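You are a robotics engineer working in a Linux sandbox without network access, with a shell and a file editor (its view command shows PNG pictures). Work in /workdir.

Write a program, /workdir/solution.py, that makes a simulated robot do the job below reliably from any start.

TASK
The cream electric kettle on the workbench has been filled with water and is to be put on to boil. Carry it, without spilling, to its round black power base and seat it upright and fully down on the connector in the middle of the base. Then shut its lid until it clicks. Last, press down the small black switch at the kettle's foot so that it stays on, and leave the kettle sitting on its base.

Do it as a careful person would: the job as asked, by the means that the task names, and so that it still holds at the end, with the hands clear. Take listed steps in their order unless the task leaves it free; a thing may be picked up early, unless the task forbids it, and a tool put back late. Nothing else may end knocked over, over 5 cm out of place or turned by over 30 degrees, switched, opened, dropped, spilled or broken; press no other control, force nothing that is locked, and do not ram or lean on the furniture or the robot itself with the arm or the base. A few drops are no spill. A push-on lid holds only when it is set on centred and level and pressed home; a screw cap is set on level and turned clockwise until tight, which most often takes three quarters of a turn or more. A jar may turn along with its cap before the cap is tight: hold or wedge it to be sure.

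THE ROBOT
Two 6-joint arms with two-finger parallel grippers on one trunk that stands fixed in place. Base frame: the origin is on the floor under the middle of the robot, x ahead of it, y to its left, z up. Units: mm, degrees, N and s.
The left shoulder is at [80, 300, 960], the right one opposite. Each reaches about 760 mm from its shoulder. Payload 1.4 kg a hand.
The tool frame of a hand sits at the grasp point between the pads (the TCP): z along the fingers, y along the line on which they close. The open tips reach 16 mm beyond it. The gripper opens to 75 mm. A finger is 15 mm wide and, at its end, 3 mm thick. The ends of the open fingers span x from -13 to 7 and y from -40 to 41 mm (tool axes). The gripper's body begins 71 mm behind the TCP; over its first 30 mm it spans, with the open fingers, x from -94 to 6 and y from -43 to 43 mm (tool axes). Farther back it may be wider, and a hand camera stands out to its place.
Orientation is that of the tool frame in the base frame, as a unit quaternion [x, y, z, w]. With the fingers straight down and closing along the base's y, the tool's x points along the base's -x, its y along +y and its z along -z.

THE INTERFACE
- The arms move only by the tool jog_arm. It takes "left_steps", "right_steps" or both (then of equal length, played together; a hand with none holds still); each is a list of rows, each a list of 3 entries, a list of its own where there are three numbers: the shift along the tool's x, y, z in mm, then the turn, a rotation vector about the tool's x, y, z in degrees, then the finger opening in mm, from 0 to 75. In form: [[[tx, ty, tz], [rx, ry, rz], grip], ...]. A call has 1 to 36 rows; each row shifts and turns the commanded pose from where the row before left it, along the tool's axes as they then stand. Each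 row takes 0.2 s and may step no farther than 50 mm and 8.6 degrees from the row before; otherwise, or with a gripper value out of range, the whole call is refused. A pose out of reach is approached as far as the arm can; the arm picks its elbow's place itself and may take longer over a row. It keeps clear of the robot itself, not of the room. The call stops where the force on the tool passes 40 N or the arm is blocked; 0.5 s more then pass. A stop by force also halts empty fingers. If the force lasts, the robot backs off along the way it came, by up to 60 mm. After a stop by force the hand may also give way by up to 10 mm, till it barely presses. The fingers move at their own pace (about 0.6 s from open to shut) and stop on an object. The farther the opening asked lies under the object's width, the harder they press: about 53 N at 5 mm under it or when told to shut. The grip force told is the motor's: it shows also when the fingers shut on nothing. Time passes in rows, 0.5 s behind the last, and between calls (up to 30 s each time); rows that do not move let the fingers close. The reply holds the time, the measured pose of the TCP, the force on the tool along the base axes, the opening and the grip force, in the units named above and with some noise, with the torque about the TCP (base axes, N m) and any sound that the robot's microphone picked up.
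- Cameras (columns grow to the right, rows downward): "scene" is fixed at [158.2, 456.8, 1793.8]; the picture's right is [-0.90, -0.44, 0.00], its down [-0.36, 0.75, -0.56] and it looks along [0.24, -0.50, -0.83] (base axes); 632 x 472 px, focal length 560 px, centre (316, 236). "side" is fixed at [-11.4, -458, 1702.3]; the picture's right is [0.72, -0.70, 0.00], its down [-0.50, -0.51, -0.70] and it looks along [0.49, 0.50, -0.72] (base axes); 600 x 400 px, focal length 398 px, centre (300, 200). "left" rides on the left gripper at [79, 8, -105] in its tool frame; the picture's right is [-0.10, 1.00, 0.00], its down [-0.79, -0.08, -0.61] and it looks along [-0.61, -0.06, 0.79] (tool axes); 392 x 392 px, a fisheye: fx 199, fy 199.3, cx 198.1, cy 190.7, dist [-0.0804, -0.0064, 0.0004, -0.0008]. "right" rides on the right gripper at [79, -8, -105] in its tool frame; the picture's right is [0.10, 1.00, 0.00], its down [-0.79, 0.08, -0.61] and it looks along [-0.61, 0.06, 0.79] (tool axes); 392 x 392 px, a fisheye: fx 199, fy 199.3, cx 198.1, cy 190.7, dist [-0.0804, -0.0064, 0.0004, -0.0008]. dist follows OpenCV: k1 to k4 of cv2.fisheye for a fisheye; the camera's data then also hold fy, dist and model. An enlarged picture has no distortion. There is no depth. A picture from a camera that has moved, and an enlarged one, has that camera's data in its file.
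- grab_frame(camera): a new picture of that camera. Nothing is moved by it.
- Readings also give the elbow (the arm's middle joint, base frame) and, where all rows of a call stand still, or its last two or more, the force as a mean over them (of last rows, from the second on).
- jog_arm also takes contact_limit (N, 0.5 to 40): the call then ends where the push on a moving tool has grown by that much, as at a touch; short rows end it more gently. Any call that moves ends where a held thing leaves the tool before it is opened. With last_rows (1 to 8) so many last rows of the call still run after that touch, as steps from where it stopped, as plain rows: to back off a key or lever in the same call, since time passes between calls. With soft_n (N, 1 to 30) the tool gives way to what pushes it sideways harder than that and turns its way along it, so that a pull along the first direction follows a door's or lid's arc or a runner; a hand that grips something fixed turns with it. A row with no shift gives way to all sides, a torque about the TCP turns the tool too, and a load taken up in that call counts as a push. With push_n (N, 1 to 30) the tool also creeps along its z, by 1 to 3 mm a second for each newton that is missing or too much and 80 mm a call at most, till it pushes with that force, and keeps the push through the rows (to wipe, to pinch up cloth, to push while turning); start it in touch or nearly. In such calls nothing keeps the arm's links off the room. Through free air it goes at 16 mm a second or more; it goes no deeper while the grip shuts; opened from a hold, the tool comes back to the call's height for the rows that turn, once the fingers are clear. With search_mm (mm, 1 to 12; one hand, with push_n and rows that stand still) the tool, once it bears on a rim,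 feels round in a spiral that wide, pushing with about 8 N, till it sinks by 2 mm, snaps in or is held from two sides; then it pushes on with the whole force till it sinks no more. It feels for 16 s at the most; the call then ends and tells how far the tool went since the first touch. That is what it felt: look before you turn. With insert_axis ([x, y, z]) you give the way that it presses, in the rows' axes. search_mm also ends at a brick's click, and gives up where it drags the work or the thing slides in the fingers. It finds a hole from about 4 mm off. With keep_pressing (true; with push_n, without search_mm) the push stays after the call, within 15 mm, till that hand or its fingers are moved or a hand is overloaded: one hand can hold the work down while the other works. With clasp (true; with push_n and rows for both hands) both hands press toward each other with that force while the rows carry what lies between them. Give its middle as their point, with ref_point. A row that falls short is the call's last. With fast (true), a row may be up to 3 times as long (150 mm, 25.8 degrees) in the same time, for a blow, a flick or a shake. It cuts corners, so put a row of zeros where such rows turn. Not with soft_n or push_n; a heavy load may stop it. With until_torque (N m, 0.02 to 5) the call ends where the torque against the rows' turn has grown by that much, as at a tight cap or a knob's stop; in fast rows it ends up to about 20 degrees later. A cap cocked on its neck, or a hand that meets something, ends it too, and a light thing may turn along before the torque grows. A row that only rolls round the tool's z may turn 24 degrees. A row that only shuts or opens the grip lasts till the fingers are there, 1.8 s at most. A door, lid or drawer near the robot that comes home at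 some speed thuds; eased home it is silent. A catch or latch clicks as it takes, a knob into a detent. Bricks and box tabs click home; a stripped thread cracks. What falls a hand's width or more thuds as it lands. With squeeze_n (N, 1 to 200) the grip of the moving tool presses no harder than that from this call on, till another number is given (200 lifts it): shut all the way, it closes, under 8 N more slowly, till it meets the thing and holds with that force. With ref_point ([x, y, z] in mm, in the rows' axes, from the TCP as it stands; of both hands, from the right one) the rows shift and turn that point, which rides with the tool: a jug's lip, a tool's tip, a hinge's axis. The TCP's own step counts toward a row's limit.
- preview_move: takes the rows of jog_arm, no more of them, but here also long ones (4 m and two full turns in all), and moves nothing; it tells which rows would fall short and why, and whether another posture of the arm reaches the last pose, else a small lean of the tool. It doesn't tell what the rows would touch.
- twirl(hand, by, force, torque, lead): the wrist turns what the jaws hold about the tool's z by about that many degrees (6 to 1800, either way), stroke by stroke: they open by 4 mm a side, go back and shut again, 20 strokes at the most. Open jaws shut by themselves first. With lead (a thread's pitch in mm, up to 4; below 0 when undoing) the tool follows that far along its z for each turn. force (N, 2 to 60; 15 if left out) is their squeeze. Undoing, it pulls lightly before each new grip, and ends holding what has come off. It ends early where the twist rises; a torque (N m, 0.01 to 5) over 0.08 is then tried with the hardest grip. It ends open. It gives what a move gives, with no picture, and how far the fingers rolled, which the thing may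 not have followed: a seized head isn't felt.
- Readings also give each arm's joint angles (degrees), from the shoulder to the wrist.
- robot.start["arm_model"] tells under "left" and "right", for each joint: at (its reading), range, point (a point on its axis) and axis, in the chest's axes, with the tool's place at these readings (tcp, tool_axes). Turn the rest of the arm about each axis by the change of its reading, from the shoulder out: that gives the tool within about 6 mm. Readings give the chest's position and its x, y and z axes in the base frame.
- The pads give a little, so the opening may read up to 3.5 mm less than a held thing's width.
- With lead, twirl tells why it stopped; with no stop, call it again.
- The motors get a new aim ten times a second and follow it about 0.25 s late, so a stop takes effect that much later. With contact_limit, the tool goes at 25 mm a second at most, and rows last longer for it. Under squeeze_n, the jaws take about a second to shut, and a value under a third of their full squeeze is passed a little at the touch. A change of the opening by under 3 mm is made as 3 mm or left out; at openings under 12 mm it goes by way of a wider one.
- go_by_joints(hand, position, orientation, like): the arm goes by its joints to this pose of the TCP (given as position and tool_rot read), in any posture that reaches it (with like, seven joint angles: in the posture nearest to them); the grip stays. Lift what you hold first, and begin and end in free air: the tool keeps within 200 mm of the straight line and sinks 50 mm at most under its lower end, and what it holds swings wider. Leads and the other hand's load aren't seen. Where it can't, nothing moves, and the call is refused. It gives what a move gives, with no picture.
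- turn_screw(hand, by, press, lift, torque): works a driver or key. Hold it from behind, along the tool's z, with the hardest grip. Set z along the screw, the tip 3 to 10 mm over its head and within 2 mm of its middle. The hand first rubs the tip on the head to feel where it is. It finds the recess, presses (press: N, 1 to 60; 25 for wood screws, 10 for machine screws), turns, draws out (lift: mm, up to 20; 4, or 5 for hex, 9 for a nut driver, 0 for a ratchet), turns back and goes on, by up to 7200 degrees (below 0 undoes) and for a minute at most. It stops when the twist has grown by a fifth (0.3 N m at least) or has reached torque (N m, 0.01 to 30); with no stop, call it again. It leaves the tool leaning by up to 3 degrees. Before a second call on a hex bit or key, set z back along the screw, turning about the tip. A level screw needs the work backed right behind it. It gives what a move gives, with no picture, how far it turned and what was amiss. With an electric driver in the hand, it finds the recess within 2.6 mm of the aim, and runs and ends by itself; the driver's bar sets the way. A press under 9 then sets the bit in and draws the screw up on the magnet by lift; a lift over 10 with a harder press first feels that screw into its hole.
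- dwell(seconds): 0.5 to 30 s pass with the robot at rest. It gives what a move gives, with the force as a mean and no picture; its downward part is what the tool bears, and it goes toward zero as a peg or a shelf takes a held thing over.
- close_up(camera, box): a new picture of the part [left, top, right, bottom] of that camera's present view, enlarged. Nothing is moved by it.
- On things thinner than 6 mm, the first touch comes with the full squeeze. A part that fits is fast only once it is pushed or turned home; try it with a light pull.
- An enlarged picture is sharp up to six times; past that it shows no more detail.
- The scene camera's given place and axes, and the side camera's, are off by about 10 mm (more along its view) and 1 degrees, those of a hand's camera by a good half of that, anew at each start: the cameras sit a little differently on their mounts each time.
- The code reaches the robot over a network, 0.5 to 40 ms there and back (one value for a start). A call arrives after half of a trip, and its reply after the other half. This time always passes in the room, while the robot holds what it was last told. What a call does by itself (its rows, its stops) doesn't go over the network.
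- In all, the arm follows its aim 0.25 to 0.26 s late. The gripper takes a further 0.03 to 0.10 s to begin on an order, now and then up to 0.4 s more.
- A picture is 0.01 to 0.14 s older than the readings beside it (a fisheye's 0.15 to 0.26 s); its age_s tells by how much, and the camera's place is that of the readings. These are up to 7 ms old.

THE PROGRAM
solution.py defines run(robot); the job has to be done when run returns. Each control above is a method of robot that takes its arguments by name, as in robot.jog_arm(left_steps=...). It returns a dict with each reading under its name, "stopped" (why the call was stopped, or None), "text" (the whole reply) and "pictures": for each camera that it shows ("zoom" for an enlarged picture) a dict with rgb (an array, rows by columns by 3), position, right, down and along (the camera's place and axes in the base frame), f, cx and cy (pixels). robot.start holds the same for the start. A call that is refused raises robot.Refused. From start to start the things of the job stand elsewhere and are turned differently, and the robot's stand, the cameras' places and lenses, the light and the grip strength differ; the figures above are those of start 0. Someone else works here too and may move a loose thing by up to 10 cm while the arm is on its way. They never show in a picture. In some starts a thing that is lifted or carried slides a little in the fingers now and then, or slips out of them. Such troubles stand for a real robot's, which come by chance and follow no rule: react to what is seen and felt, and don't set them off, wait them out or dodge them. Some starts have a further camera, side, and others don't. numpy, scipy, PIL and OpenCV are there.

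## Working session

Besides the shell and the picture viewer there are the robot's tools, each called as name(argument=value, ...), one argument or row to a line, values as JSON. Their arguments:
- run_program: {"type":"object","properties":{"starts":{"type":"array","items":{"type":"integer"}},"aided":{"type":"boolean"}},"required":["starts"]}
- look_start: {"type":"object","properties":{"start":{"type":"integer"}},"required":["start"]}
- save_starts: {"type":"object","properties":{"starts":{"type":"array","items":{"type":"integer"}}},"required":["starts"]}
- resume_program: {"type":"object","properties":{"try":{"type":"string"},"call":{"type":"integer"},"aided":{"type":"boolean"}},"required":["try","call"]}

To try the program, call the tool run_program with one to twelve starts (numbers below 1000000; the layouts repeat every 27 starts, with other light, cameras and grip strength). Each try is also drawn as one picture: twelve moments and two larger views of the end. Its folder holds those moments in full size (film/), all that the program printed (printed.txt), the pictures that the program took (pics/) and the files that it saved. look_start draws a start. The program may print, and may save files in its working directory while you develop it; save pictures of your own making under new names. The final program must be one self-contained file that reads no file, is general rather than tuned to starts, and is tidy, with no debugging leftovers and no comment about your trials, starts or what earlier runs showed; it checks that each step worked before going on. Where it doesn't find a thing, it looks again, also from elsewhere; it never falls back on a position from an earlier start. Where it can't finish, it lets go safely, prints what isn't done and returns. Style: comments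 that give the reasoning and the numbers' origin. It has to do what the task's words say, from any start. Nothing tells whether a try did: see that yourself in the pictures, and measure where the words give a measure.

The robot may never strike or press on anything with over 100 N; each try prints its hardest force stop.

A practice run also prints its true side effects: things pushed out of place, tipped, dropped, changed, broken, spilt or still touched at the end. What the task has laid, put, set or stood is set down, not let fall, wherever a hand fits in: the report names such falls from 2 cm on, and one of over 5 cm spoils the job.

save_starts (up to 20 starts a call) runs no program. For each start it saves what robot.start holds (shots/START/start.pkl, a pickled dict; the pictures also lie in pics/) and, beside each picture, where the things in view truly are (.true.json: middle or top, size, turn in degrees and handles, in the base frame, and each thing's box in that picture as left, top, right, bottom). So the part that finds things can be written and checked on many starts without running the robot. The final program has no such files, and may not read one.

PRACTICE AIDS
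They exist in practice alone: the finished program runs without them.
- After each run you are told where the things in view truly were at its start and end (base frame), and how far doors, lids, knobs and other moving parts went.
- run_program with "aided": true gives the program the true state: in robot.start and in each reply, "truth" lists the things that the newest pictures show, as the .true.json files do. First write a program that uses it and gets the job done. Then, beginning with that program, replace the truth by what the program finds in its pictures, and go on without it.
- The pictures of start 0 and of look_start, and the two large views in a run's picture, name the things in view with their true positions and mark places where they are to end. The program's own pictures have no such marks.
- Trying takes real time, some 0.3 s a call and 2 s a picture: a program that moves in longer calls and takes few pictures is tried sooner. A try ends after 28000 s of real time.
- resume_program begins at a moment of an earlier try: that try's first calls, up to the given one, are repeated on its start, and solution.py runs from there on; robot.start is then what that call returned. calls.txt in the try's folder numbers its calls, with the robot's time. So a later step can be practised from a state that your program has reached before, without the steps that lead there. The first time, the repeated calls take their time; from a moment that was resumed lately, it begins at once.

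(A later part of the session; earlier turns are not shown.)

```bash
cd /workdir && cat src/e_plan.py
```

```text
# ---------------------------------------------------------------- choosing hands, grips and ways

WEIGHT, MIDDLE = 14.0 * UP, np.array([6, 0, 75.0])       # of the full kettle, from the read forces
BAR = np.array([124.4, 0, 112])          # the middle of the handle's upright bar
LOOP_GAP = 52.0          # leaves a finger 15 mm to the handle, and its back as much to the wall
BITE = 15.0              # the bar this far behind the TCP: the pads are broad there; at 20 it jams
CLEAR_OF_BAR = 62.0      # the hand drawn back this far has its tips 20 mm from the bar
CARRY_HEIGHT = 33.0      # 10 mm over the base's rim, and no harmful fall should the kettle slip
FINGERTIP = np.array([6, 0, 16.0])       # the lower corner of the shut tips
Leg = namedtuple("Leg", "arm grasp end to_base")
# Where to press, in the kettle's frame, and from which headings and pitches the fingers may come.
ON_LID = np.array([[-22, 28, 204.0], [-22, -28, 204.0]]), range(135, 226, 15), (15, 25, 35, 45)     # beside the knob
ON_SWITCH = [around(SWITCH_BEARING, 108, 25.5)], range(45, 196, 15), (30, 40, 50)       # a tip creeps outward


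def handle_grasp(way):
    """From one side, a finger through the loop, so that the pads' faces bear the kettle's leverage.

    Taken from behind, the kettle would swing between the pads. The bar leans by 3 degrees.
    """
    return backed(tool_pose(BAR, 90 * way, 4) @ upright([0, 0, 0], -3 * way), -BITE)


def carried(start, end, share):
    """The kettle on its way: it turns early, which swings the wrist to where the arm reaches farther."""
    yaw = yaw_of(start) + wrapped(yaw_of(end) - yaw_of(start)) * (1 - (1 - share) ** 2)
    return upright(start[:3, 3] + share * (end[:3, 3] - start[:3, 3]), yaw)


def gap_between(balls, others):
    return (np.linalg.norm(balls[:, None, :3] - others[:, :3], axis=2) - balls[:, 3:] - others[:, 3]).min()


class Planner:
    def __init__(self, arms, watch):
        self.arms, self.kettle, self.base = arms, watch.kettle, watch.base
        # The bench is free between the two things and in front of them. Outside, a radio stands next
        # to the base and a vacuum former behind the kettle: these are the corners of their room.
        self.corners = np.array([self.base.frame[:3, 3] + [-115, -108, 200],
                                 self.kettle.frame[:3, 3] + [25, 55, 140]])

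    def gap_to_neighbours(self, balls):
        outside = np.maximum(0, (balls[:, None, :3] - self.corners) * [[-1, 1, 1], [-1, -1, 1]])
        return (np.linalg.norm(outside, axis=2) - balls[:, 3:]).min()

    def other(self, arm):
        return self.arms[arm is self.arms[0]]

    def clearance(self, balls, obstacles):
        """The least gap to anything; that to the bench counts double, as its height is well known."""
        return min(gap_between(balls, obstacles), self.gap_to_neighbours(balls),
                   2 * ((balls[:, 2] - balls[:, 3]).min() - self.base.frame[2, 3]))

    def free_at(self, arm, goal):
        return arm.room(goal) > 3 and self.gap_to_neighbours(arm.balls(arm.solve(goal, ELBOW_UP)[0])) > 10

    def ease(self, arm, goal, force=NO_LOAD, at=FINGERTIP):
        """Room to the joint limits, also if the goal turns out to lie 15 mm farther off."""
        farther = shifted(goal, 15 * unit(goal[:3, 3] - arm.points[1]))
        room = arm.room(farther, force, at)
        return min(room, arm.room(goal, force, at)) if room > 0 else room

    def stand_ease(self, arm, grasp, frame):
        """How easily a hand takes or leaves the kettle that stands so."""
        tool, at = self.kettle.at(frame).place(grasp), apply(inverse(grasp), MIDDLE)
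        room = self.ease(arm, shifted(tool, 25 * UP), WEIGHT, at)
        if room > 0:
            room = min(room, 3 + arm.room(backed(tool, CLEAR_OF_BAR)))
            hand = np.concatenate([arm.balls(arm.solve(backed(tool, back), ELBOW_UP)[0], LOOP_GAP)
                                   for back in (0, CLEAR_OF_BAR)])
            room = min(room, self.clearance(hand, self.base.balls()))
        return room

    def beside_base(self, position):
        """The place on the bench under a position, moved off the base if it overlaps that."""
        away = (position - self.base.frame[:3, 3]) * [1, 1, 0]
        return self.base.frame[:3, 3] + unit(away) * max(np.linalg.norm(away), DISH[0] + WALL[1].max() + 20)

    def best_seat(self, arm, grasp):
        """How easily a hand can put the kettle on the base, and turned how.

        The handle ends toward the robot: the bench is free there, and lid and switch are in reach.
        """
        seats = [upright(self.base.world(SEAT * UP), yaw) for yaw in (185, 195, 175, 205, 165, 155, 150, 140)]
        return max(((self.stand_ease(arm, grasp, seat), seat) for seat in seats), key=lambda put: min(put[0], 15))

    def first_leg(self):
        """The carry to make next: to the base, or else a turn on the spot to suit another grip."""
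        grips = [(arm, handle_grasp(way)) for arm in self.arms for way in (1, -1)]
        here = upright(self.kettle.frame[:3, 3], yaw_of(self.kettle.frame))
        takes = [self.stand_ease(*grip, here) for grip in grips]
        puts = [self.best_seat(*grip) for grip in grips]
        options = [(min(take, put), Leg(*grip, seat, True)) for grip, take, (put, seat) in zip(grips, takes, puts)]
        if max(ease for ease, _ in options) < 4:
            for yaw in range(0, 360, 15):
                turned = upright(self.beside_base(here[:3, 3]), yaw)
                eases = [self.stand_ease(*grip, turned) if max(take, put) > 0 else -1
                         for grip, take, (put, _) in zip(grips, takes, puts)]
                onward = max(min(ease, put) for ease, (put, _) in zip(eases, puts))
                cost = abs(wrapped(yaw - yaw_of(here))) / 100
                options += [(min(take, ease, onward, 15) - cost, Leg(*grip, turned, False))
                            for grip, take, ease in zip(grips, takes, eases)]
        ease, leg = max(options, key=lambda option: option[0])
        DEBUG_PLAN(takes, [(put, yaw_of(seat)) for put, seat in puts], ease, leg)
        if ease <= 0:
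            raise Setback("neither arm can carry the kettle from where it stands to its base")
        return leg

    def lookout(self, arm, leg):
        """A pose from which the free hand watches a carry, as near as keeps it out of the way."""
        swept = []
        for share in np.linspace(0, 1, 5):
            kettle = self.kettle.at(shifted(carried(self.kettle.frame, leg.end, share), 30 * UP))
            q = leg.arm.solve(kettle.place(leg.grasp), ELBOW_UP)[0]
            # The robot keeps the arms apart by their aims, and the loaded arm aims far above itself.
            aim = q + leg.arm.yielding(q, WEIGHT, apply(inverse(leg.grasp), MIDDLE))
            swept += [kettle.balls(), leg.arm.balls(q), leg.arm.balls(aim),
                      leg.arm.balls(leg.arm.solve(backed(kettle.place(leg.grasp), 150), q)[0])]
        target, options = leg.end[:3, 3], []
        away = unit(np.array([80, arm.sign * 420, target[2]]) - target)
        for far in range(300, 601, 50):
            goal = tool_pose(target + far * away + 235 * UP, np.degrees(np.arctan2(-away[1], -away[0])), 32)
            if arm.room(goal) > 5:
                gap = self.clearance(arm.balls(arm.solve(goal, ELBOW_UP)[0]), np.concatenate(swept))
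                options.append((min(gap, 70) - far / 100, goal))
        return max(options, key=lambda option: option[0], default=(0, survey_pose(arm)))[1]

    def presser(self, spots, headings, pitches):
        """The arm, and its pose in the kettle's frame, that best puts shut fingertips on a spot."""
        shut, options = self.kettle.at(self.kettle.frame), []
        shut.measures[1] = 0
        obstacles = np.r_[shut.balls(), self.base.balls()]
        # A rolled hand has its camera out of the way, but presses less with the fingers' stiff edge.
        for arm, heading, pitch, roll in product(self.arms, headings, pitches, (0, -45, 45)):
            # Of two spots take that on the hand's own side, so that the knob isn't under the fingers.
            spot = min(spots, key=lambda spot: spot @ around(heading, 1, 0))
            local = tool_pose(spot, heading, pitch) @ upright([0, 0, 0], roll) @ pose(-FINGERTIP)
            goal = self.kettle.place(local)
            room = self.ease(arm, goal, -25 * UP)
            if room > 0:
                room = min(room, 4 + arm.room(shifted(backed(goal, 70), 35 * UP)))
                balls = arm.balls(arm.solve(goal, ELBOW_UP)[0], 0)
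                gap = self.clearance(balls[np.linalg.norm(balls[:, :3] - goal[:3, 3], axis=1) > 40], obstacles)
                options.append((min(room, gap, 22) + (room + gap) / 50 - abs(roll) / 15, arm, local, room, gap, heading, pitch, roll))
        ease, arm, local, *rest = max(options, key=lambda option: option[0], default=(0, None, None))
        DEBUG_PRESSER(arm, rest)
        if ease <= 0:
            raise Setback("neither arm can reach the place to press")
        return arm, local

    def route(self, arm, goal):
        """Joint angles, a row each, on a way to a pose that keeps clear of all that is known."""
        obstacles = np.r_[self.kettle.balls(), self.base.balls(), self.other(arm).balls()]
        end, reached = arm.solve(goal, ELBOW_UP)
        if not reached:
            raise Setback(f"the {arm.side} arm cannot reach {goal[:3, 3].round()}")

        def detours(frame, q):
            return [[]] + [[arm.solve(shifted(backed(frame, back), [-near, 0, up]), q)[0]] for back, near, up in
                           ((50, 0, 60), (0, 0, 140), (0, 100, 60), (60, 120, 160))]

        def tightness(corners):
            """The worst want of clearance; near its ends a way may be as tight as they are."""
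            path = through(corners, 3.0)
            gaps = np.array([self.clearance(arm.balls(q), obstacles) for q in path])
            rows = np.arange(len(path))
            return (np.minimum(45, np.minimum(gaps[0] + 2 * rows, gaps[-1] + 2 * rows[::-1])) - gaps).max()

        ways = sorted(([arm.q, *out, *back, end] for out in detours(arm.tool, arm.q) for back in detours(goal, end)),
                      key=lambda corners: np.abs(np.diff(corners, axis=0)).sum() + len(corners))
        best = next((corners for corners in ways if tightness(corners) < 6), None) or min(ways, key=tightness)
        DEBUG_ROUTE(arm, len(best), tightness(best))
        return through(best, 4.0)


def through(corners, step):
    """Joint angles along a line of corners, eased, the shoulder and elbow by a step a row on average."""
    run = np.r_[0, np.cumsum((np.abs(np.diff(corners, axis=0)) * [1, 1, 1, 0.6, 0.6, 0.6]).max(1) + 1e-6)]
    at = run[-1] * eased(int(run[-1] / step) + 3)
    return list(np.stack([np.interp(at, run, joint) for joint in np.transpose(corners)], 1))


def survey_pose(arm, place=0):
    """High in front of the bench, the camera looking across it; there are three such places."""
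    x, y, z, heading = [(330, 280, 1180, -30), (290, 200, 1160, -5), (340, 380, 1180, -20)][place]
    return tool_pose([x, arm.sign * y, z], arm.sign * heading, 38)
```

```bash
cd /workdir && cat src/f_job.py; cat aid.py; cat lv.sh lk.py
```

```text
# ---------------------------------------------------------------- the job

STEPS = "seating the kettle on its base", "shutting the lid", "switching the kettle on"
ATTEMPTS = 10


class Job:
    def __init__(self, robot):
        self.arms = Arm(robot, "left"), Arm(robot, "right")
        self.watch = Watch(robot, self.arms)
        self.kettle, self.base = self.watch.kettle, self.watch.base
        self.plan = None                         # made once the things have been found
        self.held = None                         # the kettle's pose in the tool frame while it is held
        self.taken_from = None
        self.at_handle = None                    # the arm that has a finger in the handle
        self.latched = self.pressed = False
        self.steps_done = 0

    def travel(self, arm, goal):
        arm.track(self.plan.route(arm, goal))

    def stand_back(self, place):
        for arm in self.arms:
            if self.plan:
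                self.travel(arm, survey_pose(arm, place))
            else:
                if arm.tool[2, 3] < 1000:        # the hands begin just over the bench
                    arm.line(shifted(arm.tool, [-20, 0, 110]))
                arm.line(survey_pose(arm, place))
                self.watch.find_mount(arm)

    def survey(self):
        """Takes the hands clear and sees how things stand, if need be from several places."""
        for place in range(3):
            self.stand_back(place)
            with suppress(Setback):
                if not self.plan:
                    self.watch.survey()
                    self.plan = Planner(self.arms, self.watch)
                else:
                    self.take_stock()
                return
        raise Setback("the kettle and its base cannot be made out")

    def look_at_both(self, arm=None):
        self.watch.keep_up([self.kettle.doubted(10, 4), self.base.doubted([4, 4, 0.5])], arm)

    def seated(self):
        """Down in its well the kettle has 2 mm of play and looks 3 mm lower than it is; on the rim it leans."""
        x, y, z = self.base.local(self.kettle.frame[:3, 3])
        return np.hypot(x, y) < 5.0 and z < SEAT + 0.5 and tilt_of(self.kettle.frame) < 1.5

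    def take_stock(self, arm=None):
        """Looks, and counts the steps that are done."""
        self.steps_done = 0
        self.look_at_both(arm)
        _, lid, switch = self.kettle.measures
        self.steps_done = [self.seated(), self.latched and lid < 15, self.pressed and switch > SWITCH_ON / 2,
                           False].index(False)

    def work(self):
        for _ in range(4):
            if self.steps_done == 0:
                self.move_kettle()
        if self.steps_done == 1:
            self.shut_lid()
        if self.steps_done == 2:
            self.switch_on()

    # ------------------------------------------------------------ onto the base

    def kettle_stayed(self, arm):
        before = self.kettle.world(BAR)
        self.watch.keep_up([self.kettle.doubted([4, 4, 1], [0.3, 0.3, 3])], arm)
        return np.linalg.norm(self.kettle.world(BAR) - before) < 15

    def reach_handle(self, arm, grasp):
        """Brings the open fingers round the handle in stages; gives False if the kettle was moved."""
        arm.grip = LOOP_GAP
        for back, up, aside in ((150, 70, 30), (CLEAR_OF_BAR + 15, 10, 0), (CLEAR_OF_BAR, 0, 0)):
            goal = shifted(backed(self.kettle.place(shifted(grasp, [aside, 0, 0])), back), up * UP)
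            if back == CLEAR_OF_BAR or self.plan.free_at(arm, goal):
                self.travel(arm, goal)
                if not self.kettle_stayed(arm):
                    return False
        arm.settle(backed(self.kettle.place(grasp), CLEAR_OF_BAR - 10), 4, 1.5)
        self.at_handle = arm
        arm.line(backed(self.kettle.place(grasp), 10), mm=10)
        for _ in range(4):
            if not self.kettle_stayed(arm):
                self.let_go()
                return False
            mm, degrees = apart(arm.tool, self.kettle.place(grasp))
            if mm < 5 and degrees < 3 and abs((inverse(arm.tool) @ self.kettle.place(grasp))[2, 3]) < 2:
                return True
            arm.settle(self.kettle.place(grasp), tries=2)
        if mm > 10:
            raise Setback("the fingers did not get round the handle")
        return True

    def gripping(self, arm):
        return self.held is not None and arm.gap > 1.3 * HANDLE_RADIUS

    def look_in_hand(self, arm):
        """Finds how the kettle hangs in the fingers now, and where the base is."""
        if arm.gap > 2.4 * HANDLE_RADIUS:        # the fingers have lost their hold: let them close again
            arm.set_grip(0)
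        self.kettle.frame = arm.tool @ self.held
        if not self.gripping(arm):
            raise Setback("the kettle has slipped out of the fingers")
        self.look_at_both()
        self.held = inverse(arm.tool) @ self.kettle.frame
        arm.force_at = apply(self.held, MIDDLE)

    def over_base(self):
        return np.linalg.norm(self.base.local(self.kettle.frame[:3, 3])[:2]) < DISH[0] + WALL[1].max() + 8

    def level(self, height):
        """The kettle upright over its present place, so high above the bench."""
        return upright([*self.kettle.frame[:2, 3], self.base.frame[2, 3] + height], yaw_of(self.kettle.frame))

    def bring(self, arm, frame, mm):
        """Moves the held kettle to a pose, gently: a jolt would slop water and throw the lid shut."""
        arm.line(frame @ inverse(self.held), mm=mm, degrees=2, rows=2)

    def take_weight(self, arm):
        arm.unload()
        arm.force_at = apply(self.held, MIDDLE)
        arm.breakaway = arm.breakaway * [1, 1.5, 1.4, 1.5, 1.5, 1]       # friction grows with the load
        arm.follow([arm.tool] * 10, force=WEIGHT, free=False)

    def clears_rim(self):
        lowest = self.base.local(self.kettle.world(on_wall(np.arange(0, 360, 30), 0)))[:, 2].min()
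        return lowest > DISH[1] and tilt_of(self.kettle.frame) < 5

    def carry_toward(self, arm, end):
        """One short stretch of the way, so that a slip is soon seen. Gives whether it was the last."""
        start = self.level(CARRY_HEIGHT)
        if not self.clears_rim():
            self.bring(arm, start, mm=6)
            return False
        end = upright([*end[:2, 3], start[2, 3]], yaw_of(end))
        mm, degrees = apart(start, end)
        stretches = int(max(mm / 60, degrees / 12)) + 1
        rows = int(max(mm / 12, degrees / 1.8) / stretches) + 3
        arm.follow([carried(start, end, share / stretches) @ inverse(self.held) for share in eased(rows)])
        return stretches == 1

    def put_down(self, arm, frame):
        self.bring(arm, shifted(frame, -5 * UP), mm=4)
        arm.relax()
        self.kettle.frame = frame

    def let_go(self):
        arm = self.at_handle
        arm.set_grip(LOOP_GAP)
        self.held = None
        arm.line(backed(arm.tool, CLEAR_OF_BAR), mm=10)
        self.at_handle = None

    def seat(self, arm, yaw):
        """Centres the held kettle just over the rim and lowers it. Gives whether it is seen to be down."""
        for step in range(6):
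            self.look_in_hand(arm)
            x, y, z = self.base.local(self.kettle.frame[:3, 3])
            if np.hypot(x, y) > 15 or tilt_of(self.kettle.frame) > 5:
                return False
            if np.hypot(x, y) < 1.8 + 0.4 * step and z < DISH[1] + 10 and tilt_of(self.kettle.frame) < 1.5:
                break
            over = upright(self.base.world((DISH[1] + 5) * UP), yaw)
            arm.settle(over @ inverse(self.held), 1.5, 0.6, tries=2)
        self.put_down(arm, upright(self.base.world(SEAT * UP), yaw))
        self.look_in_hand(arm)
        return self.seated()

    def carry(self, arm, grasp, end, to_base):
        """Carries the gripped kettle to the base, or else round on the spot, and sets it down."""
        for _ in range(25):
            self.look_in_hand(arm)
            slid = inverse(self.held @ grasp)
            mm, degrees = apart(slid, np.eye(4))
            if (slid[2, 3] < -9 or mm > 25 or degrees > 12) and not self.over_base():
                raise Setback("the kettle has slid in the fingers")
            if to_base:
                ease, end = self.plan.best_seat(arm, inverse(self.held) if degrees > 12 else grasp)
                if ease <= 0:
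                    raise Setback("the base is no longer in this hand's reach")
            if not arm.force.any():
                self.take_weight(arm)
            if self.carry_toward(arm, end):
                if not to_base:
                    self.look_in_hand(arm)
                    return self.put_down(arm, self.level(0))
                if self.seat(arm, yaw_of(end)):
                    return
        raise Setback("the kettle does not come down on its base")

    def move_kettle(self):
        leg = self.plan.first_leg()
        arm = leg.arm
        self.travel(self.plan.other(arm), self.plan.lookout(self.plan.other(arm), leg))
        if self.reach_handle(arm, leg.grasp):
            arm.lead = np.zeros(6)
            arm.follow([arm.tool], free=False)
            self.held, self.taken_from = inverse(arm.tool) @ self.kettle.frame, self.kettle.frame
            arm.set_grip(0)
            self.carry(*leg)
            self.let_go()
            self.take_stock()

    def free_hands(self):
        """After a setback: sets down what is held, eases off any push and draws out of the handle."""
        arm = self.at_handle
        if arm and arm.force.any():
            back = upright(self.plan.beside_base(self.taken_from[:3, 3]), yaw_of(self.taken_from))
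            with suppress(Setback):
                for _ in range(12):
                    self.look_in_hand(arm)
                    if not self.over_base():
                        self.put_down(arm, self.level(0))
                        break
                    self.carry_toward(arm, back)
        for each in self.arms:
            if each.force.any():
                each.relax()
        if arm:
            self.let_go()

    # ------------------------------------------------------------ lid and switch

    def check_kettle(self, arm):
        before = self.kettle.frame
        self.look_at_both(arm)
        if apart(before, self.kettle.frame)[0] > 15:
            raise Setback("the kettle is no longer where it was put")

    def press(self, arm, goal, most):
        """Bears down at a pose ever harder. Gives whether it clicked, or was home already and bore the most."""
        arm.lead, arm.force_at = np.zeros(6), FINGERTIP
        for newtons in range(most % 2 + 2, most + 1, 2):
            if "click" in arm.heard:
                break
            arm.follow([goal] * 3, force=-newtons * UP, free=False)
            x, y, z = apply(arm.tool, FINGERTIP) - apply(goal, FINGERTIP)
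            if np.hypot(x, y) > 14 or z < -14:   # it slides off, or nothing bears it
                break
        arm.relax()
        return "click" in arm.heard or newtons == most

    def clear_for(self, arm):
        other = self.plan.other(arm)
        if gap_between(other.balls(), self.kettle.balls()) < 200:
            self.travel(other, survey_pose(other))
        arm.grip, arm.heard = 0.0, ""

    def shut_lid(self):
        """Leads the lid down by its top, then presses near its front edge till the catch takes."""
        arm, press = self.plan.presser(*ON_LID)
        spot, angle = apply(press, FINGERTIP), self.kettle.measures[1]

        def on_lid(angle):
            return self.kettle.place(shifted(press, apply(hinged(HINGE, angle), spot) - spot))

        self.clear_for(arm)
        outward = self.kettle.frame[:3, :3] @ hinged(HINGE, angle)[:3, 2]
        self.travel(arm, shifted(on_lid(angle), 50 * outward))
        self.check_kettle(arm)
        if angle > 16:
            arm.line(shifted(on_lid(angle), 12 * outward), mm=10)
            arm.follow([on_lid(each) for each in np.linspace(angle + 8, 16, 3 + int(angle / 4))])
            self.kettle.measures[1] = LID_AJAR
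            self.check_kettle(arm)
        arm.settle(on_lid(12), 4, 2, tries=2)
        self.latched = self.press(arm, on_lid(2), 35)
        arm.line(shifted(backed(on_lid(0), 40), 45 * UP), mm=12)
        self.take_stock()

    def switch_on(self):
        arm, press = self.plan.presser(*ON_SWITCH)
        self.clear_for(arm)
        self.travel(arm, shifted(backed(self.kettle.place(press), 50), 25 * UP))
        for over in (18, 8):
            self.check_kettle(arm)
            arm.settle(shifted(self.kettle.place(press), over * UP), 2, 2)
        if self.press(arm, self.kettle.place(press), 31):        # more would tip the kettle
            self.kettle.measures[2] = SWITCH_ON
        self.pressed = True
        arm.line(shifted(backed(arm.tool, 30), 25 * UP), mm=12)


def run(robot):
    DEBUG_START(robot)
    job = Job(robot)
    for attempt in range(ATTEMPTS + 1):
        try:
            job.free_hands()
            job.survey()
            if job.steps_done == len(STEPS):
                print("The kettle sits on its base, shut and switched on.")
                return
            if attempt < ATTEMPTS:
                job.work()
        except (Setback, robot.Refused) as trouble:
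            print(f"Setback: {trouble}")
    print("Not done:", ", ".join(STEPS[job.steps_done:]))
NOSIDE=True
np.set_printoptions(precision=1,suppress=True,linewidth=200)
import pickle,time
LOG=[];TRUTH={};VERB=[1];NLOOK=[0];NOW=[0]
def upd(r):
    for t in r.get('truth') or []:
        if 'centre' in t: TRUTH[t['name']]=t
def true_kettle(T=None):
    T=T or TRUTH
    k=T['kettle'];M=[[31,0,98],[124.5,0,113]];P=[k['centre'],k['handles'][0]]
    if 'kettle lid' in T: M.append([61,0,198.5]);P.append(T['kettle lid']['pivot'])
    if 'kettle switch' in T: M.append([36.3,-62.9,22]);P.append(T['kettle switch']['pivot'])
    M=np.array(M,float);P=np.array(P,float)
    R=Rotation.align_vectors(P-P.mean(0),M-M.mean(0))[0].as_matrix()
    return pose(P.mean(0)-R@M.mean(0),R)
def true_base(T=None):
    b=(T or TRUTH)['kettle base'];return pose([*b['centre'][:2],b['foot_top_z'][0]])
def kstr(K,B): return f"{(K[:3,3]-B[:3,3]).round(1)} yaw {yaw_of(K):.0f} ax {np.degrees(K[:2,2])}"
def tstr():
    if 'kettle' not in TRUTH or 'kettle base' not in TRUTH: return ''
    return f"| TRUE K-B {kstr(true_kettle(),true_base())} B {true_base()[:3,3]} lid {TRUTH.get('kettle lid',{}).get('now')} sw {TRUTH.get('kettle switch',{}).get('now')}"
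def DEBUG_TRACK(a,way,aim,want): a.dbg=dict(way=way,aim=aim,want=want,before=a.q)
def DEBUG(a,r):
    upd(r);NOW[0]=r['t']
    extra=[l for l in r['text'].splitlines() if not l.startswith(('t:','left_','right_','chest','right joints','left joints'))]
    if hasattr(a,'dbg'):
        trail=a.dbg['aim']-a.q-a.yielding(a.q,a.force,a.force_at)
        w=a.chain(a.dbg['want'])[0]
        print(f"  . {r['t']} {a.side[0]} p {a.tool[:3,3].round()} e {a.reading[:3,3]-w[:3,3]} {turn_of(a.reading[:3,:3]@w[:3,:3].T)} W {a.force[2]:.0f} F {r[a.side+'_contact_force'][2]} tr {trail} gap {a.gap}/{r[a.side+'_finger_force']:.0f}",tstr(),*extra)
def DEBUG_SEARCH(w): print('  search',[(round(float(e),1),f.frame[:2,3].round().tolist()) for e,f in w])
def DEBUG_MOUNT(arm,view,f,s): print('  mount',arm.side,round(s,2),(inverse(f.frame)@view.frame)[:3,3])
def pack(b): return (type(b).__name__,b.frame.copy(),b.measures.copy(),b.doubt.copy())
def DEBUG_BEFORE(w,views,things):
    w.dbg=dict(views={getattr(c,'side',c):dict(picture=v.picture,frame=v.frame,doubt=v.doubt,screens=v.screens) for c,v in views.items()},kettle=pack(w.kettle),base=pack(w.base),things=[type(t).__name__ for t in things],truth=dict(TRUTH));w.t0=time.process_time()
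def DEBUG_LOOK(w,views,things,pairs):
    NLOOK[0]+=1;w.dbg.update(after=dict(kettle=pack(w.kettle),base=pack(w.base),views={getattr(c,'side',c):v.frame for c,v in views.items()}))
    pickle.dump(w.dbg,open(f'look{NLOOK[0]:02d}.pkl','wb'))
    o=[w.kettle,w.base]
    s=' '.join(getattr(c,'side',c)[:2]+':'+'/'.join((f'{v.support(t,o)[0]:.2f}'[1:] if (v,t) in pairs else '-') for t in things) for c,v in views.items())
    print(f"  L{NLOOK[0]} {time.process_time()-w.t0:.1f}s {s} K-B {kstr(w.kettle.frame,w.base.frame)} B {w.base.frame[:3,3].round()} m {w.kettle.measures}",*[f'{c.side[0]} {c.shift.round()} {turn_of(c.twist)}' for c in sorted(w.arms,key=lambda c:np.linalg.norm(c.tool[:3,3]-w.kettle.frame[:3,3]))][:1],tstr())
def DEBUG_ANGLE(part,l): print('  angle',part,[(int(a),b) for a,b in sorted(l,key=lambda e:-e[1])[:4]])
def DEBUG_PLAN(takes,puts,ease,leg): print('PLAN takes',np.array(takes),'puts',np.array(puts).round().tolist(),'->',round(ease,1),leg.arm.side,'A' if leg.grasp[1,2]>0 else 'B',leg.end[:3,3].round(),round(yaw_of(leg.end)))
def DEBUG_PRESSER(arm,rest): print('PRESSER',arm and arm.side,'room gap heading pitch',np.array(rest))
def DEBUG_ROUTE(arm,n,t): print('  route',arm.side,n,round(t,1))
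def DEBUG_START(robot):
    global print
    if NOSIDE: robot.start['pictures'].pop('side',None)
    upd(robot.start);f=open('debug.txt','w');say=print
    def print(*a):
        say(*a,file=f,flush=True)
        if str(a[0]).startswith(('Setback','Not done','The kettle')): say(*a)
#!/bin/bash
# lv.sh run from to
sed -e 's/ tr \[[^]]*\]//' -e 's/  */ /g' -e 's/\[ /[/g' -e 's/\. / /g' -e 's/\.\]/]/g' -e 's/ \]/]/g' -e 's/TRUE K-B//' -e 's/ m \[[^]]*\]//' -e 's/yaw //g' runs/$1/debug.txt | grep -v -e '^ angle' -e '^ route' | awk -v a=${2:-1} -v b=${3:-9999} 'NR>=a&&NR<=b{print NR,$0}' | cut -c1-250
exec(open('/workdir/vis.py').read())
def unpack(p):
    t={'Kettle':Kettle,'Base':Base}[p[0]](p[1].copy(),p[2]);t.doubt=p[3].copy();return t
def getlook(run,n):
    d=pickle.load(open(f'/workdir/runs/{run}/look{n:02d}.pkl','rb'));V={}
    for k,v in d['views'].items():
        V[k]=View(v['picture'],(0,0),v['screens'],v['frame']);V[k].doubt=v['doubt']
    return d,V,unpack(d['kettle']),unpack(d['base'])
```

```bash
cd /workdir && ./lv.sh 018_start1 1 70; cat vis.py
```

```text
1   2.0 l p [377 301 996] e [0.4 0.1 1.1] [0 0.2 -0.1] W 0 F -2.2 gap 74.9/0 |  [0.8 222.7 0.5] 178 ax [-0.1 0.1] B [597 -229 853] lid 81.9 sw -0.0
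2   5.3 l p [327 279 1184] e [-2.7 -1 3.9] [0.4 -1 -0.1] W 0 F 0.8 gap 74.9/0 |  [0.8 222.7 0.5] 178 ax [-0.1 0.1] B [597 -229 853] lid 81.9 sw -0.0
3  mount left 0.73 [73.5 9.6 -102.1]
4   7.3 r p [376 -297 995] e [-1.1 0.5 1.1] [-0 0.2 0.1] W 0 F -1.9 gap 74.9/0 |  [0.8 222.7 0.5] 178 ax [-0.1 0.1] B [597 -229 853] lid 81.9 sw -0.0
5   10.7 r p [328 -279 1184] e [-2 0.8 3.5] [-0.4 -1.1 -0] W 0 F 0.9 gap 74.9/0 |  [0.8 222.7 0.5] 178 ax [-0.1 0.1] B [597 -229 853] lid 81.9 sw -0.0
6  mount right 0.69 [78.8 -8.4 -107.9]
7  search [(12.5, [594.0, 16.0]), (12.6, [594.0, -8.0]), (10.9, [594.0, 16.0]), (12.6, [594.0, -8.0]), (6.0, [562.0, -8.0])]
8  search [(7.5, [594.0, -200.0]), (7.7, [578.0, -232.0]), (8.2, [610.0, -256.0]), (4.6, [554.0, -264.0]), (2.6, [610.0, -8.0])]
9  L1 1.1s le:.59/.57 ri:-/.62 sc:-/.39 K-B [-11.2 235.2 0.9] 179 ax [0 0] B [613 -240 856] r [2 -5 4] [2.2 -1.1 -0.3] |  [0.8 222.7 0.5] 178 ax [-0.1 0.1] B [597 -229 853] lid 81.9 sw -0.0
10 PLAN takes [12.3 -1 -1 12.8] puts [[-1.0, -175.0], [-1.0, -175.0], [-0.0, -155.0], [16.0, 150.0]] -> 12.8 right B [613 -240 872] 150
11   24.2 l p [362 71 1101] e [0 0.4 -6] [0.4 1.1 0.1] W 0 F 2.0 gap 74.9/0 |  [0.8 222.7 0.5] 178 ax [-0.1 0.1] B [597 -229 853] lid 81.9 sw -0.0
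12   28.4 r p [449 -138 1046] e [1.4 -0 -0.9] [0.1 0.1 -0] W 0 F 0.7 gap 52.1/0 |  [0.8 222.7 0.5] 178 ax [-0.1 0.1] B [597 -229 853] lid 81.9 sw -0.0
13  L2 0.8s le:.60 ri:.48 sc:.49 K-B [-8.8 232.6 1.1] 178 ax [-0.2 -0.2] B [613 -240 856] r [1 -1 3] [1.7 0.7 -2.5] |  [0.8 222.7 0.5] 178 ax [-0.1 0.1] B [597 -229 853] lid 81.9 sw -0.0
14   33.9 r p [477 -66 979] e [-1.9 0 -2.2] [-0.4 0.5 0.4] W 0 F 1.9 gap 52.1/0 |  [0.8 222.7 0.5] 178 ax [-0.1 0.1] B [597 -229 853] lid 81.9 sw -0.0
15  L3 0.7s le:.59 ri:.60 sc:.52 K-B [-7.1 231.9 1.2] 178 ax [-0.3 -0.3] B [613 -240 856] r [6 -1 6] [2 0.6 -2.3] |  [0.8 222.7 0.5] 178 ax [-0.1 0.1] B [597 -229 853] lid 81.9 sw -0.0
16   36.3 r p [480 -53 970] e [-0.6 -0.5 -0.5] [0.5 0.3 -0.4] W 0 F 2.4 gap 52.1/0 |  [0.8 222.7 0.5] 178 ax [-0.1 0.1] B [597 -229 853] lid 81.9 sw -0.0
17  L4 0.7s le:.60 ri:.57 sc:.53 K-B [-5.8 231.2 1.4] 178 ax [-0.5 -0.3] B [613 -240 856] r [8 -0 5] [2.1 0.7 -2.4] |  [0.8 222.7 0.5] 178 ax [-0.1 0.1] B [597 -229 853] lid 81.9 sw -0.0
18   38.2 r p [481 -44 968] e [-1.1 -0.2 -1.3] [-0.3 0.4 0] W 0 F 0.4 gap 52.1/0 |  [0.8 222.7 0.5] 178 ax [-0.1 0.1] B [597 -229 853] lid 81.9 sw -0.0
19   40.2 r p [484 -2 968] e [0.6 0 1.4] [0 -0.1 0.2] W 0 F 1.5 gap 52.1/0 |  [0.8 222.7 0.5] 178 ax [-0.1 0.1] B [597 -229 853] lid 81.9 sw -0.0
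20  L5 0.8s le:.55 ri:.60 sc:.55 K-B [-4.8 230.9 1.5] 179 ax [-0.7 -0.3] B [613 -240 856] r [9 -2 5] [2 0.9 -2.3] |  [0.8 222.7 0.5] 178 ax [-0.1 0.1] B [597 -229 853] lid 81.9 sw -0.0
21   42.2 r p [484 8 967] e [0.5 -0 0.7] [-0 -0.3 0] W 0 F 0.6 gap 52.1/0 |  [0.8 222.7 0.5] 178 ax [-0.1 0.1] B [597 -229 853] lid 81.9 sw -0.0
22  L6 0.8s le:.51 ri:.57 sc:.54 K-B [-3.6 230.7 1.7] 179 ax [-0.7 -0.3] B [613 -240 856] r [11 -2 5] [2.1 1.2 -2.2] |  [0.8 222.7 0.5] 178 ax [-0.1 0.1] B [597 -229 853] lid 81.9 sw -0.0
23   44.1 r p [486 8 967] e [0.1 -0.2 0.4] [0.1 -0.1 -0] W 0 F 0.3 gap 52.1/0 |  [0.8 222.7 0.5] 178 ax [-0.1 0.1] B [597 -229 853] lid 81.9 sw -0.0
24   45.4 r p [486 7 967] e [-0.1 -0.5 0.5] [0 0.6 -0.2] W 0 F 2.1 gap 21.3/54 |  [0.6 222.1 0.6] 178 ax [0.1 0.1] B [597 -229 853] lid 81.8 sw 0.0
25  L7 0.8s le:.52/- ri:.55/- sc:.54/.53 K-B [6.7 223.9 4.5] 179 ax [-0.8 -0.3] B [606 -236 856] r [14 -3 7] [2.3 1 -2.2] |  [0.6 222.1 0.6] 178 ax [0.1 0.1] B [597 -229 853] lid 81.8 sw 0.0
26   49.1 r p [492 7 973] e [2.5 0.5 4.5] [0.5 -2.4 0] W 14 F -18.0 gap 21.3/54 |  [2.9 221.9 1.7] 178 ax [-0.9 0.2] B [597 -229 853] lid 81.8 sw 0.0
27   51.1 r p [491 7 1001] e [-0.2 -0.4 2.1] [-0 -1.3 0.1] W 14 F -17.0 gap 21.3/54 |  [-1.1 219.7 25.7] 178 ax [0.8 1.3] B [597 -229 853] lid 81.8 sw 0.0
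28  L8 0.9s le:.51/.59 ri:.63/- sc:.52/.53 K-B [-6.3 227.9 29.5] 178 ax [-0.1 0.8] B [612 -239 856] r [7 -3 1] [1 1.7 -1.4] |  [-1.1 219.7 25.7] 178 ax [0.8 1.3] B [597 -229 853] lid 81.8 sw 0.0
29   54.3 r p [494 -29 1007] e [2.3 -2.5 8.5] [0.6 -2.9 -0.9] W 14 F -7.6 gap 22.0/54 |  [2 174.6 17.5] -174 ax [1.6 13] B [597 -229 853] lid 2.9 sw -0.0
30  L9 0.8s le:-/- ri:-/- sc:-/- K-B [2.4 167.7 47] 165 ax [-2.9 -0.6] B [612 -239 856] r [7 -3 1] [1 1.7 -1.4] |  [2 174.6 17.5] -174 ax [1.6 13] B [597 -229 853] lid 2.9 sw -0.0
31  search [(0.6, [626.0, -56.0])]
32  L10 0.7s le:.56 ri:.57 sc:.52 K-B [-3.1 182.7 22.7] -174 ax [0.7 12.6] B [612 -239 856] r [6 -3 5] [0.2 0.7 -1.5] |  [2 174.6 17.5] -174 ax [1.6 13] B [597 -229 853] lid 2.9 sw -0.0
33  search [(1.7, [602.0, -232.0]), (0.8, [642.0, -64.0])]
34  L11 0.1s le:- ri:- sc:.54 K-B [3.3 178.7 22.7] -174 ax [0.7 12.6] B [606 -235 856] r [6 -3 5] [0.2 0.7 -1.5] |  [2 174.6 17.5] -174 ax [1.6 13] B [597 -229 853] lid 2.9 sw -0.0
35 Setback: the kettle has slid in the fingers
36  L12 0.8s le:.57/- ri:.59/- sc:.55/.51 K-B [6.2 178 27.1] -174 ax [0.3 12.7] B [604 -235 856] r [7 -4 8] [-0.1 0.3 -2] |  [2 174.6 17.5] -174 ax [1.6 13] B [597 -229 853] lid 2.9 sw -0.0
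37   69.7 r p [491 -30 1008] e [-0.3 -2.5 2.2] [0.1 -1.1 -0.5] W 0 F 0.5 gap 21.7/54 |  [1.9 174.7 17.2] -174 ax [1.3 12.8] B [597 -229 853] lid 2.9 sw 0.0
38   71.1 r p [486 -29 1002] e [-5.3 -1.6 -3.4] [-0.3 1.4 0.5] W 0 F 0.7 gap 51.7/0 |  [-24.3 186.5 0.5] 116 ax [0.2 0.1] B [597 -229 853] lid 2.9 sw 0.0
39   73.6 r p [473 -89 1003] e [-1.2 1.1 -2.6] [0.1 0.2 -0.2] W 0 F -0.2 gap 51.7/0 |  [-24.3 186.5 0.5] 116 ax [0.2 0.1] B [597 -229 853] lid 2.9 sw 0.0
40   77.0 l p [329 280 1180] e [-0.8 -0.1 0.5] [-0 -0.4 -0.3] W 0 F -3.1 gap 74.9/0 |  [-24.3 186.5 0.5] 116 ax [0.2 0.1] B [597 -229 853] lid 2.9 sw 0.0
41   81.7 r p [324 -280 1180] e [-6.4 0.4 0] [-0.4 0 0.2] W 0 F -2.6 gap 51.7/0 |  [-24.3 186.5 0.5] 116 ax [0.2 0.1] B [597 -229 853] lid 2.9 sw 0.0
42  L13 1.2s le:-/.51 ri:-/.61 sc:-/.44 K-B [3.1 180.1 27.1] -174 ax [0.3 12.7] B [608 -237 856] r [8 -6 8] [0.5 -0.2 -1.5] |  [-24.3 186.5 0.5] 116 ax [0.2 0.1] B [597 -229 853] lid 2.9 sw 0.0
43  search [(12.1, [586.0, -48.0]), (12.1, [586.0, -48.0]), (12.1, [586.0, -56.0]), (11.9, [610.0, -88.0]), (6.8, [610.0, -72.0])]
44  L14 1.3s le:.47 ri:.42 sc:- K-B [-24.3 186.2 -0] 168 ax [0.3 0.1] B [608 -237 856] r [7 -6 8] [0.5 -0.1 -1.5] |  [-24.3 186.5 0.5] 116 ax [0.2 0.1] B [597 -229 853] lid 2.9 sw 0.0
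45 PLAN takes [3.8 -1 -1 24.2] puts [[36.0, -175.0], [-1.0, -175.0], [-1.0, -175.0], [22.0, 150.0]] -> 21.8 right B [608 -237 872] 150
46   99.2 l p [357 75 1105] e [0.2 -0.4 -2.3] [0 0.3 0.5] W 0 F 1.4 gap 74.9/0 |  [-24.3 186.5 0.5] 116 ax [0.2 0.1] B [597 -229 853] lid 2.9 sw 0.0
47   103.0 r p [406 -149 1046] e [-0.3 1.2 -1.6] [-0.1 0.7 0.2] W 0 F 1.2 gap 51.7/0 |  [-24.3 186.5 0.5] 116 ax [0.2 0.1] B [597 -229 853] lid 2.9 sw 0.0
48  L15 1.1s le:.39 ri:- sc:- K-B [-25.1 186.3 0] 170 ax [0.3 0.1] B [608 -237 856] r [7 -6 8] [0.5 -0.1 -1.5] |  [-24.3 186.5 0.5] 116 ax [0.2 0.1] B [597 -229 853] lid 2.9 sw 0.0
49  L16 1.1s le:.39 ri:- sc:- K-B [-25.3 186.5 0] 170 ax [0.4 0.2] B [608 -237 856] r [7 -6 8] [0.5 -0.1 -1.5] |  [-24.3 186.5 0.5] 116 ax [0.2 0.1] B [597 -229 853] lid 2.9 sw 0.0
50  L17 1.0s le:.39 ri:- sc:- K-B [-25.1 186.4 0] 170 ax [0.4 0.2] B [608 -237 856] r [7 -6 8] [0.5 -0.1 -1.5] |  [-24.3 186.5 0.5] 116 ax [0.2 0.1] B [597 -229 853] lid 2.9 sw 0.0
51   108.7 r p [453 -90 985] e [1.5 -0.2 2.7] [0.1 -0.7 -0.2] W 0 F 1.1 gap 51.7/0 |  [-24.3 186.5 0.5] 116 ax [0.2 0.1] B [597 -229 853] lid 2.9 sw 0.0
52  L18 1.1s le:.39 ri:- sc:- K-B [-24.9 186.4 0] 170 ax [0.4 0.2] B [608 -237 856] r [7 -6 8] [0.5 -0.1 -1.5] |  [-24.3 186.5 0.5] 116 ax [0.2 0.1] B [597 -229 853] lid 2.9 sw 0.0
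53  L19 1.0s le:.39 ri:- sc:- K-B [-24.6 186.3 0] 170 ax [0.4 0.2] B [608 -237 856] r [7 -6 8] [0.5 -0.1 -1.5] |  [-24.3 186.5 0.5] 116 ax [0.2 0.1] B [597 -229 853] lid 2.9 sw 0.0
54  L20 1.0s le:.40 ri:- sc:- K-B [-24.7 186.2 0] 170 ax [0.5 0.2] B [608 -237 856] r [7 -6 8] [0.5 -0.1 -1.5] |  [-24.3 186.5 0.5] 116 ax [0.2 0.1] B [597 -229 853] lid 2.9 sw 0.0
55   113.5 r p [456 -75 973] e [1.5 0.7 2.2] [0.3 -0.6 0.1] W 0 F 1.1 gap 51.7/0 |  [-24.3 186.5 0.5] 116 ax [0.2 0.1] B [597 -229 853] lid 2.9 sw 0.0
56  L21 1.0s le:.39 ri:- sc:- K-B [-25.1 186.5 0] 170 ax [0.5 0.2] B [608 -237 856] r [7 -6 8] [0.5 -0.1 -1.5] |  [-24.3 186.5 0.5] 116 ax [0.2 0.1] B [597 -229 853] lid 2.9 sw 0.0
57  L22 1.0s le:.39 ri:- sc:- K-B [-25.1 186.5 0] 170 ax [0.5 0.3] B [608 -237 856] r [7 -6 8] [0.5 -0.1 -1.5] |  [-24.3 186.5 0.5] 116 ax [0.2 0.1] B [597 -229 853] lid 2.9 sw 0.0
58  L23 1.0s le:.39 ri:- sc:- K-B [-24.9 186.5 0.1] 170 ax [0.5 0.3] B [608 -237 856] r [7 -6 8] [0.5 -0.1 -1.5] |  [-24.3 186.5 0.5] 116 ax [0.2 0.1] B [597 -229 853] lid 2.9 sw 0.0
59   117.9 r p [455 -66 969] e [-0.8 -0.5 -1.9] [0.1 0.5 0.1] W 0 F 0.9 gap 51.7/0 |  [-24.3 186.5 0.5] 116 ax [0.2 0.1] B [597 -229 853] lid 2.9 sw 0.0
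60   119.9 r p [463 -24 969] e [0.3 0.4 1.6] [-0.2 -0.5 -0.2] W 0 F 1.3 gap 51.7/0 |  [-24.3 186.5 0.5] 116 ax [0.2 0.1] B [597 -229 853] lid 2.9 sw 0.0
61  L24 1.0s le:.37 ri:- sc:- K-B [-25.1 186.4 0] 170 ax [0.5 0.3] B [608 -237 856] r [7 -6 8] [0.5 -0.1 -1.5] |  [-24.3 186.5 0.5] 116 ax [0.2 0.1] B [597 -229 853] lid 2.9 sw 0.0
62  L25 1.0s le:.37 ri:- sc:- K-B [-24.9 186.4 0] 170 ax [0.5 0.3] B [608 -237 856] r [7 -6 8] [0.5 -0.1 -1.5] |  [-24.3 186.5 0.5] 116 ax [0.2 0.1] B [597 -229 853] lid 2.9 sw 0.0
63  L26 1.0s le:.37 ri:- sc:- K-B [-24.9 186.3 0] 170 ax [0.6 0.3] B [608 -237 856] r [7 -6 8] [0.5 -0.1 -1.5] |  [-24.3 186.5 0.5] 116 ax [0.2 0.1] B [597 -229 853] lid 2.9 sw 0.0
64   124.4 r p [465 -14 966] e [-0 0.2 -1.2] [0.1 0 -0.1] W 0 F -0.7 gap 51.7/0 |  [-24.3 186.5 0.5] 116 ax [0.2 0.1] B [597 -229 853] lid 2.9 sw 0.0
65  L27 1.0s le:.38 ri:- sc:- K-B [-25 186.2 0] 171 ax [0.6 0.3] B [608 -237 856] r [7 -6 8] [0.5 -0.1 -1.5] |  [-24.3 186.5 0.5] 116 ax [0.2 0.1] B [597 -229 853] lid 2.9 sw 0.0
66  L28 1.0s le:.38 ri:- sc:- K-B [-25.2 186.5 0.1] 171 ax [0.6 0.3] B [608 -237 856] r [7 -6 8] [0.5 -0.1 -1.5] |  [-24.3 186.5 0.5] 116 ax [0.2 0.1] B [597 -229 853] lid 2.9 sw 0.0
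67  L29 1.0s le:.38 ri:- sc:- K-B [-25.4 186.7 0.1] 171 ax [0.6 0.3] B [608 -237 856] r [7 -6 8] [0.5 -0.1 -1.5] |  [-24.3 186.5 0.5] 116 ax [0.2 0.1] B [597 -229 853] lid 2.9 sw 0.0
68   128.6 r p [465 -14 966] e [0 0 0.4] [0 -0.2 0.1] W 0 F 0.5 gap 51.7/0 |  [-24.3 186.5 0.5] 116 ax [0.2 0.1] B [597 -229 853] lid 2.9 sw 0.0
69   130.2 r p [465 -14 966] e [0 0.3 0.5] [0 -0.2 0.1] W 0 F 0.2 gap 0.0/42 |  [-24.3 186.5 0.5] 116 ax [0.2 0.1] B [597 -229 853] lid 2.9 sw 0.0
70 Setback: the kettle has slipped out of the fingers
import pickle,sys,time,glob
for f in ('a_head','b_shapes','b_vision'): exec(open(f'/workdir/src/{f}.py').read())
exec(open('/workdir/aid.py').read())
def draw(view,things,H=700,crop=True,others=()):
    im=(255*(view.picture['rgb'][:,:,::-1]/255.)**0.7).astype(np.uint8)
    outs=[view.outline(t,others or things) for t in things];outs=[o for o in outs if len(o.points)]
    x0,y0,x1,y1=0,0,im.shape[1],im.shape[0]
    if crop and outs:
        P=np.concatenate([view.pixels(o.points)[0] for o in outs]);c=(P.min(0)+P.max(0))/2;h=(P.max(0)-P.min(0)).max()*0.6+5
        x0,y0=c-h;x1,y1=c+h
    s=H/(y1-y0);im=cv2.warpAffine(im,np.array([[s,0,-s*x0],[0,s,-s*y0]]),(int((x1-x0)*s+.5),H),flags=cv2.INTER_CUBIC)
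    for o in outs:
        off,st,px=view.edges(o,4.0);ok=(np.abs(off)<1.2+px/2)&(st>0.25)
        for p,g in zip((view.pixels(o.points)[0]-[x0,y0])*s,ok): cv2.circle(im,(int(p[0]*16),int(p[1]*16)),int(16*max(1.2,H/400)),(0,255,0) if g else (0,0,255),-1,cv2.LINE_AA,4)
    return im
def sheet(ims,cols,out='v/a.png'):
    h=max(i.shape[0] for i in ims);w=max(i.shape[1] for i in ims);S=np.zeros((h*((len(ims)+cols-1)//cols),w*cols,3),np.uint8)
    for n,i in enumerate(ims): S[n//cols*h:n//cols*h+i.shape[0],n%cols*w:n%cols*w+i.shape[1]]=i
    cv2.imwrite(out,S)
def load(f,key):
    d=pickle.load(open(f,'rb'));p=d['pics'][key]
    return View(p,FIXED_DOUBT if p['position'][2]>1450 else HAND_DOUBT),d['truth']
def mount(side):
    s=1 if side=='left' else -1
    A=np.array([[-0.10*s,1,0],[-0.79,-0.08*s,-0.61],[-0.61,-0.06*s,0.79]]).T
    return pose([79,8*s,-105],Rotation.from_matrix(A).as_matrix())
def own(v,side,gap=75):
    b=hand_balls(gap);v.screens=(apply(inverse(mount(side)),b[:,:3]),b[:,3]+3);return v
```

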